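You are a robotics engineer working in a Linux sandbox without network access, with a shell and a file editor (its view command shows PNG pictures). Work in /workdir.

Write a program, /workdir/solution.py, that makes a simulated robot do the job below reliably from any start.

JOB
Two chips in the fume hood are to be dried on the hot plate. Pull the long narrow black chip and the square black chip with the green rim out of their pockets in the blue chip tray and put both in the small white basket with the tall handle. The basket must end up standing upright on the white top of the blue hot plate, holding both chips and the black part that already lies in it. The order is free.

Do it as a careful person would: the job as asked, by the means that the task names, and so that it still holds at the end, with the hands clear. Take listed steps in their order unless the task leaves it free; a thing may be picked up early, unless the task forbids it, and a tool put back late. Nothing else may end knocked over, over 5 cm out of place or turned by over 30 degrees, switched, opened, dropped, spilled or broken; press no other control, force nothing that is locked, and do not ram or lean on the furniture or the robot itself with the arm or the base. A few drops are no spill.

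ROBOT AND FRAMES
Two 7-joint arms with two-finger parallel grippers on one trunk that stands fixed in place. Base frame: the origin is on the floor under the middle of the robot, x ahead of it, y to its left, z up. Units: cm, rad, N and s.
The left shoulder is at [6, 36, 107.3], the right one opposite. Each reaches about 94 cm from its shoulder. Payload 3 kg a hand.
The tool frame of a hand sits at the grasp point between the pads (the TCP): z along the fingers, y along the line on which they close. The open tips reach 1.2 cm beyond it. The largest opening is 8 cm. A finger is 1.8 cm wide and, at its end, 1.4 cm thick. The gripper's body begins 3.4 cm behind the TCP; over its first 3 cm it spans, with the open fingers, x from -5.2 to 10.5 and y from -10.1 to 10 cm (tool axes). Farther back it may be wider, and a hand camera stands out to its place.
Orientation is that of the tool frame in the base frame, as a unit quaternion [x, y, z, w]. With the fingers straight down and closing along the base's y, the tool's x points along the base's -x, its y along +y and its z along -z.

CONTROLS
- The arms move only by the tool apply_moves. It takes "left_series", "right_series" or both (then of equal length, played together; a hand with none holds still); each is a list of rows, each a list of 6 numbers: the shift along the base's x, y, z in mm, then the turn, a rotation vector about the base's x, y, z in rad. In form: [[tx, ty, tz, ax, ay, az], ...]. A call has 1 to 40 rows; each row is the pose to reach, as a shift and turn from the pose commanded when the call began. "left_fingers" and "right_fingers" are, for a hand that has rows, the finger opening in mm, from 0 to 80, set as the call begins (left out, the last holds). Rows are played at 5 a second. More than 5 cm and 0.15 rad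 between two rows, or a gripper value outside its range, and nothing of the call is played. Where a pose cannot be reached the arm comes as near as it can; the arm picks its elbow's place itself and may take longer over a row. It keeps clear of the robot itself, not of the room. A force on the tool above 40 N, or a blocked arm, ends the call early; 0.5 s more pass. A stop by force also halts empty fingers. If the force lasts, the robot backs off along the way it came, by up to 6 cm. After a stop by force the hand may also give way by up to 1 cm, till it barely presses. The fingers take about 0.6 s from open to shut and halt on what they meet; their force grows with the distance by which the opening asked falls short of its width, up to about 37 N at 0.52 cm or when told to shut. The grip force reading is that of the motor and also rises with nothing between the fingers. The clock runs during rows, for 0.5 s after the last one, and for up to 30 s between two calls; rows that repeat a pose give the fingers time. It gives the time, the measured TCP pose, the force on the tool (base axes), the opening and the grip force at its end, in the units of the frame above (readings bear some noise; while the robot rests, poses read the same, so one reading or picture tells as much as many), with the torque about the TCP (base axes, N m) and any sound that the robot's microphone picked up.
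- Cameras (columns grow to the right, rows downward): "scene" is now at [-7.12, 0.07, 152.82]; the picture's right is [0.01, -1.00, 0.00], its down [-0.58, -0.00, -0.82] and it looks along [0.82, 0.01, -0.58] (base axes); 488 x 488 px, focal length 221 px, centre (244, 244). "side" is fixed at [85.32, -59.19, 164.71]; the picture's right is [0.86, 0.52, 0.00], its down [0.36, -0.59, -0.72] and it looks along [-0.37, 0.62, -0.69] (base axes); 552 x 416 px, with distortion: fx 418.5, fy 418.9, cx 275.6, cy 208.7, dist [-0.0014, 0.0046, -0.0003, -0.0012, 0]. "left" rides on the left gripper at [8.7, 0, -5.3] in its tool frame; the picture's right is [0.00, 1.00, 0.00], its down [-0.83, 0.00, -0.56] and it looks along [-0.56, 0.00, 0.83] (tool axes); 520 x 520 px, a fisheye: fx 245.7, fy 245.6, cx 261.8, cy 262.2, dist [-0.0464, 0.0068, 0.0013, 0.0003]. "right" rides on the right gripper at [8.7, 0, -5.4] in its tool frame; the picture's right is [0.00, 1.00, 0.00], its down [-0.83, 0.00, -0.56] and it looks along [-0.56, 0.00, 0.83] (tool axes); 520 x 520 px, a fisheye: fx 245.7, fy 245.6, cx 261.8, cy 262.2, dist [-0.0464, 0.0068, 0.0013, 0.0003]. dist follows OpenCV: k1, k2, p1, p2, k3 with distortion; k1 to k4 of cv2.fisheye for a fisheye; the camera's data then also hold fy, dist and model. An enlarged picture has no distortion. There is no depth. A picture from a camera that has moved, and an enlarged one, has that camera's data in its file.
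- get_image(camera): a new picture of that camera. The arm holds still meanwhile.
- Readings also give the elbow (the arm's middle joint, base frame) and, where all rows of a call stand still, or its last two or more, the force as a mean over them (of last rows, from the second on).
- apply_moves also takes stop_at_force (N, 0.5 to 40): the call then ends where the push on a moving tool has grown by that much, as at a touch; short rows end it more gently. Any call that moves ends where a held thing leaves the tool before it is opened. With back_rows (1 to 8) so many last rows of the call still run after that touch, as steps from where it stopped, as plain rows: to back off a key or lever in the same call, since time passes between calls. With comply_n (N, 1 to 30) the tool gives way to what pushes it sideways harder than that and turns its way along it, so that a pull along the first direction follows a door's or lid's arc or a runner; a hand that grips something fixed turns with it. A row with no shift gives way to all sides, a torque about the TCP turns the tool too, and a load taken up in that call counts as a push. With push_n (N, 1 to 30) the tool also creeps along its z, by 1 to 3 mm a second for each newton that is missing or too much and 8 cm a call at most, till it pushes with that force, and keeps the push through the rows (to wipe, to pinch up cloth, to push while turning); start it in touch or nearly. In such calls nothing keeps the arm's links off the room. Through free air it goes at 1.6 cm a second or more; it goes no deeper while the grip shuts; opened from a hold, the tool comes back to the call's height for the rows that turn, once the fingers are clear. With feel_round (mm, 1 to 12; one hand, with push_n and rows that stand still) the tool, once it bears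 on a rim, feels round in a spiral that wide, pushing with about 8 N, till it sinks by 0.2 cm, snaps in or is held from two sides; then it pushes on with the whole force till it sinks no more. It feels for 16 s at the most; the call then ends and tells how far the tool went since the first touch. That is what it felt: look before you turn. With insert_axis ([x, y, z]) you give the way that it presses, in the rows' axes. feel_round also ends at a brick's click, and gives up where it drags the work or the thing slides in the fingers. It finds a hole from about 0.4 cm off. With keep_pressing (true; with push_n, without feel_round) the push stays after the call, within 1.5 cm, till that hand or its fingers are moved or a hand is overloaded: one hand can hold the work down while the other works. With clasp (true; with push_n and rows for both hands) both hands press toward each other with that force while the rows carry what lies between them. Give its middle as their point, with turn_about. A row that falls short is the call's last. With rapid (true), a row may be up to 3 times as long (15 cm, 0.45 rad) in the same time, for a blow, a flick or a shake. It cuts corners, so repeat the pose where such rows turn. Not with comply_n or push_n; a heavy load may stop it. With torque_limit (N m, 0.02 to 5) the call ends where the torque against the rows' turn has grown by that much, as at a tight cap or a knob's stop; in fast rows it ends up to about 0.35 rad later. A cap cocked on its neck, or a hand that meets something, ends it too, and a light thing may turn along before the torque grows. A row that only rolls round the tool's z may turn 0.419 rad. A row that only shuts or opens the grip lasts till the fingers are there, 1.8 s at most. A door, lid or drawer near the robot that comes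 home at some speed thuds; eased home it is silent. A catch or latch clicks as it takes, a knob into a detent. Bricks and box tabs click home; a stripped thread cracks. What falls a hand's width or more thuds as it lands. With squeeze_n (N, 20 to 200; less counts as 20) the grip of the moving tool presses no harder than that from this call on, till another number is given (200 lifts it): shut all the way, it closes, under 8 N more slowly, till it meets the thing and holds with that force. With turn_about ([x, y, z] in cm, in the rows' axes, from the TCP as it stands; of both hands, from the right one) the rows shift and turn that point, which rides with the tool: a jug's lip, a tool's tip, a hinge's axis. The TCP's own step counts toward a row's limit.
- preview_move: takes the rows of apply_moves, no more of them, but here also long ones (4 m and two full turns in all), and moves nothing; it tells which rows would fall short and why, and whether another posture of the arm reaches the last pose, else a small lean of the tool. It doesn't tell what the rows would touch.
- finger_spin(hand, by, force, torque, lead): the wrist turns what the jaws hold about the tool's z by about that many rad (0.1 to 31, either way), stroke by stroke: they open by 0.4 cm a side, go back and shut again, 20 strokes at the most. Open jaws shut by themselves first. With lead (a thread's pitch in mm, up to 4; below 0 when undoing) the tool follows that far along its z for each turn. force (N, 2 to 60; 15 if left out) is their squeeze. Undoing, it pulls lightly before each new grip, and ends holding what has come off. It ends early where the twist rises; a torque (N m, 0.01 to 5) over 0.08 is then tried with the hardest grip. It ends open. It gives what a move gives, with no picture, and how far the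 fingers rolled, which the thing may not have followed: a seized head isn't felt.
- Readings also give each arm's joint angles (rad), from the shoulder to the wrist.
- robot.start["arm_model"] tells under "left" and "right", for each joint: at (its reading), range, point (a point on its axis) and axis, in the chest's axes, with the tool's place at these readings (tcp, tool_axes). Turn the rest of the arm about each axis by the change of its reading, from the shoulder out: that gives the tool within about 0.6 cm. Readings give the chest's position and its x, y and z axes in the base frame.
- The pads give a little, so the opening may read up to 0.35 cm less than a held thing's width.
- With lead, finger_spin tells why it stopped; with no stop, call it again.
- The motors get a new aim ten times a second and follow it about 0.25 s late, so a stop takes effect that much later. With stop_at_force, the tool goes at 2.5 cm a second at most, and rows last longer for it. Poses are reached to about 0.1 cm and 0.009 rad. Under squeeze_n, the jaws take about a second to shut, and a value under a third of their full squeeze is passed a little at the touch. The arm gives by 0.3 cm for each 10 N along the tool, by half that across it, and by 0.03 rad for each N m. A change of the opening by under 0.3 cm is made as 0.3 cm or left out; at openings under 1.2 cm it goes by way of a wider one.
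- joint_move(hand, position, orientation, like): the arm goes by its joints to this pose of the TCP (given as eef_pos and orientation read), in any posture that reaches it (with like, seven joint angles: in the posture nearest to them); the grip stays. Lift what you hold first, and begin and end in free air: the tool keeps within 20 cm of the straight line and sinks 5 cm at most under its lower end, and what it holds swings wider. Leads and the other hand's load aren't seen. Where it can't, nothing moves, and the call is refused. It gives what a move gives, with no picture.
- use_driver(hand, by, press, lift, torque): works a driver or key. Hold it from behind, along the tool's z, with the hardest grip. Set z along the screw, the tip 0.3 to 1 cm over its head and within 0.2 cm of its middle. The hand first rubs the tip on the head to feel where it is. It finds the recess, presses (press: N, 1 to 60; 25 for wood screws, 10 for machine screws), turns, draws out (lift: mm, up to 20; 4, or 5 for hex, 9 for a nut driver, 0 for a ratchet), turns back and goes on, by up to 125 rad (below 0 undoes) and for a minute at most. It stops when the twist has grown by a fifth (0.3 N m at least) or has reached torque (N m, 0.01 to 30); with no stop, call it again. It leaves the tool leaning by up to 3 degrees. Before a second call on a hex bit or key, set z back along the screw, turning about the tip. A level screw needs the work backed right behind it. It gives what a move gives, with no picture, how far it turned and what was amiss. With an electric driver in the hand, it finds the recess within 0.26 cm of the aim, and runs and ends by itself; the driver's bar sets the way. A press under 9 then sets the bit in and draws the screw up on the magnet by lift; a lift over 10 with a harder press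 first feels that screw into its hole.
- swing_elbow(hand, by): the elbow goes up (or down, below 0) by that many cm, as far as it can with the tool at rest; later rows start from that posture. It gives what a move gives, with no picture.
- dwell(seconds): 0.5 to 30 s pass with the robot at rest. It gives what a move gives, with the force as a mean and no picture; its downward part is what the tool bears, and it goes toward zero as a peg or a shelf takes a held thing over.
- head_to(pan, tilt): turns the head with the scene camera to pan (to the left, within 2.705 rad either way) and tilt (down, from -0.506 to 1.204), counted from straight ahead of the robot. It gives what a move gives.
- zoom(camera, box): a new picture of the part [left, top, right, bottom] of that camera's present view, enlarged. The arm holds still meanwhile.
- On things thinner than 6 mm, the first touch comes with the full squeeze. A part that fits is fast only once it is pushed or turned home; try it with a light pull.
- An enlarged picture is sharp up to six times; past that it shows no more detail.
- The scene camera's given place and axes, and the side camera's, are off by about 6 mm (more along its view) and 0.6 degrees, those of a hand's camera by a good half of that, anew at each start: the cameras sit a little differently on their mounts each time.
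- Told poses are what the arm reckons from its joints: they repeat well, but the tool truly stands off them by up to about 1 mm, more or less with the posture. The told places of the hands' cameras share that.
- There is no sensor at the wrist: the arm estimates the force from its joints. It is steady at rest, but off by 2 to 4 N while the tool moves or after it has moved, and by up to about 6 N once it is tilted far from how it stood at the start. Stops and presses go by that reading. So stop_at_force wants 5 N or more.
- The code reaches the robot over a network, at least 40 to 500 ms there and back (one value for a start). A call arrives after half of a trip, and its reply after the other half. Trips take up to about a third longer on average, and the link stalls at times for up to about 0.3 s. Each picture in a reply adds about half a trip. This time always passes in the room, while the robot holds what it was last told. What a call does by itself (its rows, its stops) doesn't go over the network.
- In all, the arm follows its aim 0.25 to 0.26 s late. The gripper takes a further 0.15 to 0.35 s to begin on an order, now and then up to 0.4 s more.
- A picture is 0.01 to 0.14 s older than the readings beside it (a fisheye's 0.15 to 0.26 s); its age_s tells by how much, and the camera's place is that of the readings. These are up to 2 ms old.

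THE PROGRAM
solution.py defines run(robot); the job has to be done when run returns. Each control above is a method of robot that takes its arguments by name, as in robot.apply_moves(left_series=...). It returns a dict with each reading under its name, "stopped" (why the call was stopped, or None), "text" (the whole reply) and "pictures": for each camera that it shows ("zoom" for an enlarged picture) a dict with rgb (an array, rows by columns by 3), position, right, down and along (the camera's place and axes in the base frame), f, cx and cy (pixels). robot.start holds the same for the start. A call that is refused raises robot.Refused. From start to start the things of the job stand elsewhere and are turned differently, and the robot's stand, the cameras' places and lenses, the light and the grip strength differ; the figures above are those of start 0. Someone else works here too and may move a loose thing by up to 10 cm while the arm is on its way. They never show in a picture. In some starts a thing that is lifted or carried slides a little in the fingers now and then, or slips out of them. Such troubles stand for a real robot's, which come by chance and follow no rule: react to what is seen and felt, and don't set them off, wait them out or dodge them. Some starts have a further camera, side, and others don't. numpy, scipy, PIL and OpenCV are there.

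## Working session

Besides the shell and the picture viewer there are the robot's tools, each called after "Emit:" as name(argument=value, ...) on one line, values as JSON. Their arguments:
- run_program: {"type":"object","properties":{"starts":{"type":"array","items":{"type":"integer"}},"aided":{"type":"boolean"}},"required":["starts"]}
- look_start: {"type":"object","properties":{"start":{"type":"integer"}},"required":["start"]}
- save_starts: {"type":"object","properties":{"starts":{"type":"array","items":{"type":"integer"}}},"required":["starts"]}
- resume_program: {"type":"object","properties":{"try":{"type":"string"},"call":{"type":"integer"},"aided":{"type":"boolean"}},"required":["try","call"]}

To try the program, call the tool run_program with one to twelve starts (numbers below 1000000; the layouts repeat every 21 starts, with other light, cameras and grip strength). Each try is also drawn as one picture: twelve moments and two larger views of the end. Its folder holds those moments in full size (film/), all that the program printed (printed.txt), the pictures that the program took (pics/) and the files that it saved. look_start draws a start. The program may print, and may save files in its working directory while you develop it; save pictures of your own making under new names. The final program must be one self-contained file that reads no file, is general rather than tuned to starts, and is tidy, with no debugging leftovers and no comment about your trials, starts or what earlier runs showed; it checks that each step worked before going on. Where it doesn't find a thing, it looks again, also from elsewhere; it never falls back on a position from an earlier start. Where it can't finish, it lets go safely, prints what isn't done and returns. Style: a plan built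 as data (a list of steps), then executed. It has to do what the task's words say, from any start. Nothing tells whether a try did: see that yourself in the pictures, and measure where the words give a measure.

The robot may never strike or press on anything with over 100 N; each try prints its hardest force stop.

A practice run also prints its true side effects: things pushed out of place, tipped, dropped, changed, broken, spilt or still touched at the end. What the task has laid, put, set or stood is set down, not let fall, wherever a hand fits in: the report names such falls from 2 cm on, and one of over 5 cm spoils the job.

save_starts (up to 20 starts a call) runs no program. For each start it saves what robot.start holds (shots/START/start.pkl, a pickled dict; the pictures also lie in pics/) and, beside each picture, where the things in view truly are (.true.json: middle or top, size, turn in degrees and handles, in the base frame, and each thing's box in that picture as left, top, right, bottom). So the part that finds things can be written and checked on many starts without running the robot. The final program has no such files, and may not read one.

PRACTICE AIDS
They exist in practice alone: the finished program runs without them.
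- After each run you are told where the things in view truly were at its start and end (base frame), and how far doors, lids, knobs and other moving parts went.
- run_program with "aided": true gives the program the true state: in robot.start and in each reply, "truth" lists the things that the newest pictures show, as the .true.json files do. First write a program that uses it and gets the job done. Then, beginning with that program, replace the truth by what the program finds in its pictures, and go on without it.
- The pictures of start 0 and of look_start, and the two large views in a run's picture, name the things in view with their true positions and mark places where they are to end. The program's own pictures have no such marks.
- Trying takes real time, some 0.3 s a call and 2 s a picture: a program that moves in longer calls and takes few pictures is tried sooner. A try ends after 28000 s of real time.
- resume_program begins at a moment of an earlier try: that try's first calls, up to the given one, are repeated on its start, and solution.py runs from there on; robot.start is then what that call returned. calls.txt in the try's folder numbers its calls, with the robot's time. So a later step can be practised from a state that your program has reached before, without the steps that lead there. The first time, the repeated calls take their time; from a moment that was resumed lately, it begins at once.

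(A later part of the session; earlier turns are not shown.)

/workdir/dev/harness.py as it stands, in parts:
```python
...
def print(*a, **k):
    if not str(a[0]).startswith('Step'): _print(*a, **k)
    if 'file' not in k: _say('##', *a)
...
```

```bash
cd /workdir && awk '/^  8[5-9] |^  9[0-9] |^  1[0-7][0-9] /{p=1} /^  18[0-9] /{p=0} p' runs/018_start46/dev.log | grep -v -E "joint|survey|truth (long|power|dip|chip)" | sed 's/apply //; s/F \[[^]]*, \([^],]*\)\]/Fz \1/' | cut -c1-110 | head -90
```

```text
  85 l t=124.6 [52.58, -11.02, 98.09] Fz -0.5 w 4.31 g 0.1 {'left_fingers': 43.0}  
    measure left square chip found [ 57.31 -10.68  87.9    0.36] ERR [-0.19  0.32  0.36]
  87 l t=126.4 [57.24, -11.1, 91.4] Fz 1.3 w 4.31 g 0.0   
  88 l t=127.8 [57.29, -10.94, 90.01] Fz 1.6 w 4.31 g 0.1 {'stop_at_force': 8}  
  89 l t=128.9 [57.28, -10.95, 89.77] Fz 1.8 w 4.31 g 0.1   
  90 l t=130.1 [57.26, -10.95, 89.6] Fz 2.2 w 4.31 g 0.0   
  91 l t=131.3 [57.28, -10.96, 89.49] Fz 4.9 w 4.31 g 0.0   
  92 l t=132.5 [57.28, -10.97, 89.47] Fz 8.9 w 4.31 g 0.0   
      truth ball grid chip [57.6, -11.1, 88.1] -90.0 tilt 0
  93 l t=133.7 [57.33, -11.01, 89.45] Fz 18.1 w 4.31 g 0.4   
      truth ball grid chip [57.6, -11.2, 88.1] -90.0 tilt 0
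  94 l t=136.1 [57.4, -11.16, 89.45] Fz 16.5 w 3.39 g 17.6 {'left_fingers': 0.0}  
      truth ball grid chip [57.4, -11.0, 88.7] -90.0 tilt 0
  95 l t=137.9 [57.21, -10.83, 90.05] Fz 1.3 w 3.39 g 17.3   
      truth ball grid chip [55.8, -11.1, 88.6] -90.0 tilt 0
  96 l t=139.5 [55.64, -10.98, 90.0] Fz 2.2 w 3.39 g 17.5   
      truth ball grid chip [55.9, -11.1, 88.3] -90.0 tilt 6
  97 l t=141.0 [55.62, -11.0, 90.07] Fz 1.2 w 4.31 g 0.0 {'left_fingers': 43.0}  
  98 l t=142.2 [55.6, -10.94, 91.62] Fz 0.9 w 4.31 g 0.1   
  99 l t=143.7 [54.64, -11.07, 91.08] Fz 0.4 w 4.31 g 0.0   
  100 l t=145.1 [54.64, -10.92, 89.7] Fz 0.5 w 4.31 g 0.1 {'stop_at_force': 8}  
  101 l t=146.3 [54.62, -10.93, 89.48] Fz 0.2 w 4.31 g 0.0   
  102 l t=147.5 [54.66, -10.95, 89.37] Fz 0.2 w 4.31 g 0.1   
  103 l t=148.7 [54.65, -10.96, 89.22] Fz 2.9 w 4.31 g 0.3   
      truth ball grid chip [56.0, -11.1, 88.3] -90.0 tilt 6
  104 l t=149.8 [54.64, -10.95, 89.23] Fz 0.7 w 4.31 g 0.2   
  105 l t=150.8 [54.69, -11.02, 89.61] Fz -0.4 w 4.31 g 0.0   
      truth ball grid chip [56.2, -11.4, 88.4] -86.0 tilt 1
  106 l t=153.8 [54.69, -11.02, 89.63] Fz -0.3 w 0.0 g 16.1 {'left_fingers': 0.0}  
      truth ball grid chip [56.2, -10.9, 88.4] -90.0 tilt 1
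  107 l t=155.4 [54.68, -11.02, 89.63] Fz 0.0 w 4.0 g 0.1 {'left_fingers': 39.5}  
      truth ball grid chip [56.2, -10.9, 88.3] -90.0 tilt 6
  108 l t=157.0 [54.67, -10.96, 94.61] Fz 0.2 w 4.0 g 0.1   
## Setback: the fingers do not hold the square chip
## Step: lay the square chip in the basket
    route left (270, 20, False) margin 0.38 [ 0.23  0.83  0.85  1.33 -0.62  1.25 -0.48] cpu 18
  122 l t=176.5 [56.75, -16.09, 98.13] Fz 0.7 w 4.31 g 0.1 {'left_fingers': 43.0}  
    measure left square chip found [ 56.01 -10.81  87.9    0.39] ERR [-0.19  0.09  0.39]
  124 l t=178.2 [56.19, -11.18, 91.4] Fz -0.6 w 4.31 g 0.0   
  125 l t=179.6 [56.18, -11.22, 89.96] Fz 0.1 w 4.31 g 0.2 {'stop_at_force': 8}  
  126 l t=180.8 [56.2, -11.18, 89.76] Fz 0.2 w 4.31 g 0.0   
  127 l t=182.0 [56.2, -11.18, 89.62] Fz 0.0 w 4.31 g 0.0   
  128 l t=183.2 [56.2, -11.17, 89.4] Fz 0.0 w 4.31 g 0.2   
  129 l t=184.3 [56.18, -11.16, 89.19] Fz -0.1 w 4.31 g 0.1   
  130 l t=185.5 [56.2, -11.18, 88.98] Fz 0.4 w 4.31 g 0.2   
      truth ball grid chip [56.3, -10.9, 88.3] -90.0 tilt 6
  131 l t=186.7 [56.22, -11.19, 88.97] Fz 3.9 w 4.28 g 0.0   
      truth ball grid chip [56.4, -11.0, 88.2] -90.0 tilt 5
  132 l t=187.9 [56.29, -11.15, 88.9] Fz 14.9 w 4.28 g 0.1   
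      truth ball grid chip [56.3, -11.0, 88.2] -90.0 tilt 5
  133 l t=189.3 [56.18, -11.14, 89.04] Fz 0.7 w 4.31 g 0.0 {'left_fingers': 43.0}  
      truth ball grid chip [56.3, -11.0, 88.3] -90.0 tilt 5
  134 l t=190.5 [56.17, -11.16, 90.51] Fz -1.2 w 4.31 g 0.0   
  135 l t=192.1 [56.2, -12.1, 91.14] Fz -0.7 w 4.31 g 0.0   
  136 l t=193.5 [56.21, -12.02, 89.74] Fz -0.6 w 4.31 g 0.2 {'stop_at_force': 8}  
  137 l t=194.7 [56.24, -12.01, 89.53] Fz -0.2 w 4.31 g 0.1   
  138 l t=195.8 [56.23, -12.0, 89.34] Fz -0.9 w 4.31 g 0.1   
  139 l t=197.0 [56.22, -11.97, 89.11] Fz -1.1 w 4.31 g 0.1   
  140 l t=198.2 [56.23, -11.97, 89.07] Fz 1.2 w 4.31 g 0.1   
  141 l t=199.4 [56.23, -11.96, 89.08] Fz -0.1 w 4.31 g 0.1   
      truth ball grid chip [56.4, -11.0, 88.3] -90.0 tilt 5
  142 l t=200.3 [56.24, -11.98, 89.57] Fz -1.1 w 4.31 g 0.0   
  143 l t=203.5 [56.23, -12.0, 89.58] Fz -0.5 w 0.0 g 0.0 {'left_fingers': 0.0}  
  144 l t=205.1 [56.23, -12.0, 89.59] Fz -0.6 w 3.92 g 0.1 {'left_fingers': 39.5}  
  145 l t=206.7 [56.22, -11.99, 94.61] Fz 0.2 w 3.92 g 0.1   
## Setback: the fingers do not hold the square chip
## Step: lay the square chip in the basket
    route left (270, 20, False) margin 0.38 [ 0.23  0.83  0.85  1.33 -0.62  1.25 -0.48] cpu 23
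  159 l t=228.4 [56.75, -16.19, 98.13] Fz -1.5 w 4.31 g 0.0 {'left_fingers': 43.0}  
    measure left square chip found [ 56.16 -10.89  87.9    1.11] ERR [-0.24  0.11  1.11]
  161 l t=230.2 [56.42, -11.27, 91.4] Fz -1.2 w 4.31 g 0.1   
  162 l t=231.6 [56.39, -11.27, 89.98] Fz -0.7 w 4.31 g 0.0 {'stop_at_force': 8}  
  163 l t=232.8 [56.43, -11.25, 89.72] Fz -0.8 w 4.31 g 0.0   
  164 l t=233.9 [56.42, -11.27, 89.58] Fz -0.6 w 4.31 g 0.1   
  165 l t=235.1 [56.31, -11.26, 89.37] Fz -0.7 w 4.31 g 0.1   
  166 l t=236.3 [56.35, -11.22, 89.24] Fz 1.1 w 4.31 g 0.0   
  167 l t=237.5 [56.35, -11.22, 89.18] Fz 5.1 w 4.28 g 0.1   
      truth ball grid chip [56.8, -11.1, 88.2] -89.0 tilt 5
  168 l t=238.7 [56.39, -11.28, 88.94] Fz 10.2 w 4.26 g 0.0   
      truth ball grid chip [56.8, -11.1, 88.3] -89.0 tilt 5
  169 l t=240.0 [56.38, -11.23, 89.22] Fz -0.5 w 4.31 g 0.1 {'left_fingers': 43.0}  
  170 l t=241.2 [56.34, -11.25, 90.73] Fz -1.8 w 4.31 g 0.0   
  171 l t=242.8 [56.48, -12.19, 91.18] Fz 1.7 w 4.31 g 0.1   
  172 l t=244.2 [56.39, -12.11, 89.69] Fz 0.6 w 4.31 g 0.0 {'stop_at_force': 8}  
  173 l t=245.4 [56.38, -12.11, 89.5] Fz 0.6 w 4.31 g 0.1   
  174 l t=246.5 [56.4, -12.09, 89.24] Fz 1.4 w 4.31 g 0.1   
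  175 l t=247.7 [56.41, -12.07, 89.04] Fz 1.0 w 4.31 g 0.1   
  176 l t=248.9 [56.4, -12.07, 88.83] Fz 1.1 w 4.31 g 0.0   
      truth ball grid chip [56.7, -11.1, 88.3] -89.0 tilt 5
  177 l t=250.8 [56.35, -12.07, 88.81] Fz 3.9 w 4.31 g 0.0   
```

```bash
cd /workdir && cat > dev/touch.py <<'EOF'
import re,sys,numpy as np
for run in sys.argv[1:]:
    L=[l for l in open(run+'/dev.log')]; rows=[]; what=''; route=''
    for l in L:
        if 'measure' in l: what=l.split()[2]
        if 'route' in l: route=l.split('margin')[0].split('route')[1].strip()[:22]
        m=re.match(r'\s+(\d+) (apply|joint) (\w) t=([\d.]+) \[(.*?)\] F \[(.*?)\] w ([\d.]+) g ([-\d.]+)(.*)',l)
        if not m: continue
        rows.append((int(m[1]),eval(m[5]),eval(m[6])[2],float(m[7])))
        if "fingers': 0.0" in m[9] and what!='basket':
            print(run[9:],m[1],what,route,' '.join('%.2f/%.0f'%(r[1][2],r[2]) for r in rows[-6:]),rows[-1][1][:2],'w',m[7])
EOF
python3 dev/touch.py runs/017* runs/018*; python3 dev/v2.py 018_start46:123,160 >/dev/null; grep "chip tray" runs/018_start46/dev.log
```

```text
start42 42 long left (180, -20, False) 91.16/2 89.70/2 89.51/3 89.50/5 89.51/2 89.53/2 (63.21, -7.46) w 1.35
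start42 82 square left (270, -20, False) 91.43/0 90.00/3 89.78/5 89.76/8 89.73/19 89.68/18 (57.63, -11.25) w 3.4
start42 92 square left (270, -20, False) 91.17/-0 89.72/1 89.53/3 89.52/6 89.53/2 89.54/2 (57.63, -13.74) w 3.4
start43 45 long left (180, 20, False) 89.32/-1 89.12/0 89.11/4 89.11/1 89.60/0 89.64/2 (52.11, -3.67) w 1.32
start43 89 square left (270, 20, False) 89.96/0 89.83/1 89.65/1 89.64/4 89.60/15 89.58/15 (52.57, -11.34) w 3.41
start43 99 square left (270, 20, False) 91.17/-1 89.68/-0 89.53/0 89.41/3 89.50/1 89.51/1 (52.52, -13.84) w 3.41
start44 86 long left (180, 0, True) 91.16/0 89.71/-1 89.50/-1 89.42/2 89.43/0 89.44/-0 (53.08, -20.93) w 1.33
start44 125 square left (180, 0, False) 91.43/2 89.93/0 89.74/0 89.70/4 89.66/12 89.67/12 (47.36, -21.13) w 3.39
start44 135 square left (180, 0, False) 91.14/-1 89.72/-3 89.51/-2 89.46/1 89.48/-1 89.49/-2 (44.65, -21.0) w 3.39
start45 264 long right (0, 20, False) 89.78/1 89.54/1 89.41/1 89.39/6 89.41/2 89.41/1 (57.99, -20.67) w 1.32
start46 52 long left (180, 20, False) 89.47/-0 89.33/0 89.23/3 89.24/1 89.60/-0 89.59/-1 (59.68, -2.71) w 1.32
start46 94 square left (180, 20, False) 89.77/2 89.60/2 89.49/5 89.47/9 89.45/18 89.45/16 (57.4, -11.16) w 3.39
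start46 106 square left (180, 20, False) 89.48/0 89.37/0 89.22/3 89.23/1 89.61/-0 89.63/-0 (54.69, -11.02) w 0.0
start46 143 square left (270, 20, False) 89.34/-1 89.11/-1 89.07/1 89.08/-0 89.57/-1 89.58/-0 (56.23, -12.0) w 0.0
start46 179 square left (270, 20, False) 89.24/1 89.04/1 88.83/1 88.81/4 88.83/6 88.83/4 (56.29, -12.07) w 3.42
start47 86 long left (180, 0, False) 89.80/-1 89.58/1 89.43/3 89.42/7 89.44/1 89.44/0 (53.02, -7.99) w 1.34
start47 129 square left (270, -40, False) 89.97/0 89.74/1 89.65/2 89.63/8 89.60/17 89.58/12 (47.16, -16.45) w 3.4
start47 139 square left (270, -40, False) 91.19/-0 89.64/2 89.50/2 89.38/4 89.47/2 89.49/2 (47.3, -18.92) w 3.4
start50 88 long left (0, -20, False) 91.13/2 89.71/2 89.47/2 89.43/5 89.45/4 89.48/2 (46.95, -11.2) w 1.33
start50 128 square left (270, 0, False) 90.00/2 89.76/1 89.68/5 89.66/9 89.62/19 89.60/16 (47.53, -16.33) w 3.39
start50 139 square left (270, 0, False) 89.71/2 89.58/3 89.41/3 89.41/8 89.51/2 89.51/2 (47.6, -18.88) w 3.41
start51 85 long left (180, 40, True) 89.72/-1 89.48/-1 89.41/2 89.40/6 89.42/-0 89.42/-1 (56.74, -7.41) w 1.29
start51 126 square left (270, 20, False) 90.02/-1 89.78/-1 89.66/0 89.61/3 89.57/15 89.57/15 (52.61, -6.52) w 3.4
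start51 137 square left (270, 20, False) 89.70/-0 89.49/-1 89.39/2 89.38/5 89.39/-1 89.39/-1 (52.65, -9.08) w 3.4
start52 76 long right (180, 0, False) 89.75/1 89.55/1 89.39/2 89.38/6 89.40/1 89.41/0 (72.41, -20.92) w 1.32
start52 115 square right (0, 0, False) 91.40/2 89.95/2 89.73/2 89.67/4 89.63/17 89.62/18 (67.79, -31.03) w 3.41
start52 125 square right (0, 0, False) 91.16/0 89.72/1 89.51/0 89.43/2 89.44/1 89.45/0 (70.17, -31.1) w 3.41
      truth chip tray [60.0, -6.0, 87.8] -90.0 tilt 0
      truth chip tray [60.1, -6.1, 87.8] -90.0 tilt 0
      truth chip tray [60.1, -6.5, 87.8] -90.0 tilt 0
      truth chip tray [60.1, -6.4, 87.8] -90.0 tilt 0
      truth chip tray [60.1, -6.3, 87.8] -90.0 tilt 0
      truth chip tray [60.1, -6.4, 87.8] -90.0 tilt 0
      truth chip tray [60.0, -6.4, 87.8] -90.0 tilt 0
      truth chip tray [60.3, -6.4, 87.8] -89.0 tilt 0
      truth chip tray [60.2, -6.4, 87.8] -89.0 tilt 0
      truth chip tray [60.0, -6.4, 87.8] -90.0 tilt 0
      truth chip tray [60.1, -6.4, 87.8] -89.0 tilt 0
```

```bash
cd /workdir && sed -n 185,204p runs/018_start52/dev.log | cut -c1-200; grep "truth dipping" runs/018_start52/dev.log | head -12; grep -n -A12 "measure right basket" runs/018_start50/dev.log | grep -E "measure|truth dip|apply" | cut -c1-120 | tail -22
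```

```text
      truth ball grid chip [83.9, -29.3, 90.3] -86.0 tilt 0
  137 apply r t=227.2 [84.1, -29.4, 93.41] F [-3.9, 0.0, 1.1] w 3.91 g 0.0 {'right_fingers': 39.5}  
  138 apply r t=229.0 [84.02, -29.54, 96.52] F [-1.9, 1.4, -0.2] w 3.91 g 0.1   
  139 apply r t=230.5 [80.02, -29.67, 102.53] F [-2.6, 0.2, 1.9] w 3.91 g 0.1   
  141 joint r t=233.9 [53.69, -44.34, 105.73] F [-1.8, -0.6, 1.6] w 3.91 g 0.0   
  142 joint r t=235.8 [37.82, -41.39, 115.99] F [-1.3, 0.2, 0.8] w 3.91 g 0.0   
  143 joint r t=237.9 [21.95, -41.96, 113.98] F [-0.5, 0.2, -0.6] w 3.91 g 0.2   
    survey {'hot ': ([80.5, 1.7, 97.0, 0.0], [0.5, -0.3]), 'tray': ([70.6, -26.5, 87.5, 0.4], None), 'bask': ([83.7, -29.4, 87.5, 2.2], [-0.3, 0.1])}
## Step: stand the basket on the hot plate
    route right (array([80.5 ,  1.7 , 97.  , 62.25]), 0, 50, np.float64(60.0)) margin 1.00 [ 0.09  0.44 -0.03  1.76 -0.19  0.07  0.21] cpu 22
  148 joint r t=244.0 [39.33, -55.89, 136.51] F [-3.6, 1.0, 0.6] w 3.91 g 0.0   
  149 joint r t=246.2 [57.69, -31.74, 102.84] F [-1.8, 0.0, 1.2] w 3.91 g 0.1   
  150 joint r t=248.4 [83.97, -29.36, 109.82] F [-2.7, 0.4, 1.0] w 3.91 g 0.1   
  151 apply r t=250.2 [83.96, -29.4, 109.84] F [-5.6, 1.2, 0.7] w 5.9 g 0.0 {'right_fingers': 59.0}  
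    measure right basket found [ 83.88 -29.52  87.5    3.  ] ERR [-0.12 -0.02  1.  ]
  153 apply r t=252.5 [84.56, -29.5, 104.12] F [-2.1, 1.1, 4.1] w 5.9 g 0.1   
  154 apply r t=254.3 [87.26, -29.41, 101.75] F [-3.7, 1.6, 0.2] w 5.9 g 0.1   
      truth dipping basket [84.1, -29.5, 95.3] 2.0 tilt 0
  155 apply r t=257.1 [87.26, -29.41, 101.76] F [-3.6, 1.5, 0.2] w 2.38 g 25.0 {'right_fingers': 0.0}  
      truth long chip [85.2, -29.7, 89.7] 3.0 tilt 0
      truth dipping basket [74.6, -42.6, 95.2] 125.0 tilt 0
      truth dipping basket [74.6, -42.6, 95.3] 125.0 tilt 0
      truth dipping basket [74.7, -42.7, 97.8] 125.0 tilt 0
      truth dipping basket [78.9, -37.2, 97.9] 62.0 tilt 0
      truth dipping basket [84.0, -29.5, 97.9] 3.0 tilt 0
      truth dipping basket [84.0, -29.5, 97.8] 3.0 tilt 0
      truth dipping basket [84.1, -29.5, 95.8] 3.0 tilt 0
      truth dipping basket [84.1, -29.5, 95.7] 3.0 tilt 0
      truth dipping basket [84.1, -29.5, 95.4] 3.0 tilt 0
      truth dipping basket [84.1, -29.5, 95.3] 2.0 tilt 0
      truth dipping basket [84.1, -29.5, 95.2] 2.0 tilt 0
      truth dipping basket [84.1, -29.5, 95.3] 2.0 tilt 0
32:    measure right basket found [ 74.23 -10.23  87.5  -58.11] ERR [-0.02 -0.01 -0.11]
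48:    measure right basket found [ 74.57 -10.65  87.5  -58.5 ] ERR [ 0.33 -0.44 -0.5 ]
49-  49 apply r t=78.6 [76.66, -13.99, 105.12] F [-1.1, -2.3, 0.1] w 5.9 g 0.0   
50-  50 apply r t=80.2 [75.92, -12.99, 101.8] F [-0.4, -1.0, 0.9] w 5.9 g 0.0   
51-      truth dipping basket [74.3, -10.3, 95.3] -58.0 tilt 0
52-  51 apply r t=82.6 [75.92, -12.99, 101.8] F [-0.2, -1.0, 0.9] w 2.37 g 41.8 {'right_fingers': 0.0}  
53-      truth dipping basket [74.3, -10.2, 97.7] -58.0 tilt 0
55-  52 apply r t=84.3 [76.0, -12.91, 104.21] F [-0.9, -1.6, -1.5] w 2.37 g 42.3   
56-      truth dipping basket [63.5, -22.5, 97.8] -13.0 tilt 0
58-  54 apply r t=87.0 [66.6, -23.25, 104.35] F [-0.6, -1.1, -0.3] w 2.37 g 41.3   
59-      truth dipping basket [63.6, -22.5, 97.8] -13.0 tilt 0
211:    measure right basket found [ 63.5  -22.86  87.5  -13.86] ERR [-0.   -0.38 -0.86]
212-  170 apply r t=250.2 [66.08, -25.81, 104.06] F [-1.5, -2.3, 2.5] w 4.36 g 0.1   
213-  171 apply r t=251.8 [66.64, -23.2, 101.75] F [-1.7, -1.7, 0.8] w 4.36 g 0.0   
215-      truth dipping basket [63.5, -22.5, 95.3] -13.0 tilt 0
218-  172 apply r t=254.1 [66.63, -23.18, 101.74] F [-2.3, -1.3, 0.7] w 0.77 g 41.7 {'right_fingers': 0.0}  
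220-      truth dipping basket [63.5, -22.6, 97.8] -13.0 tilt 0
223-  173 apply r t=255.9 [66.65, -23.28, 104.34] F [-1.6, -0.6, 0.5] w 0.77 g 41.7   
```

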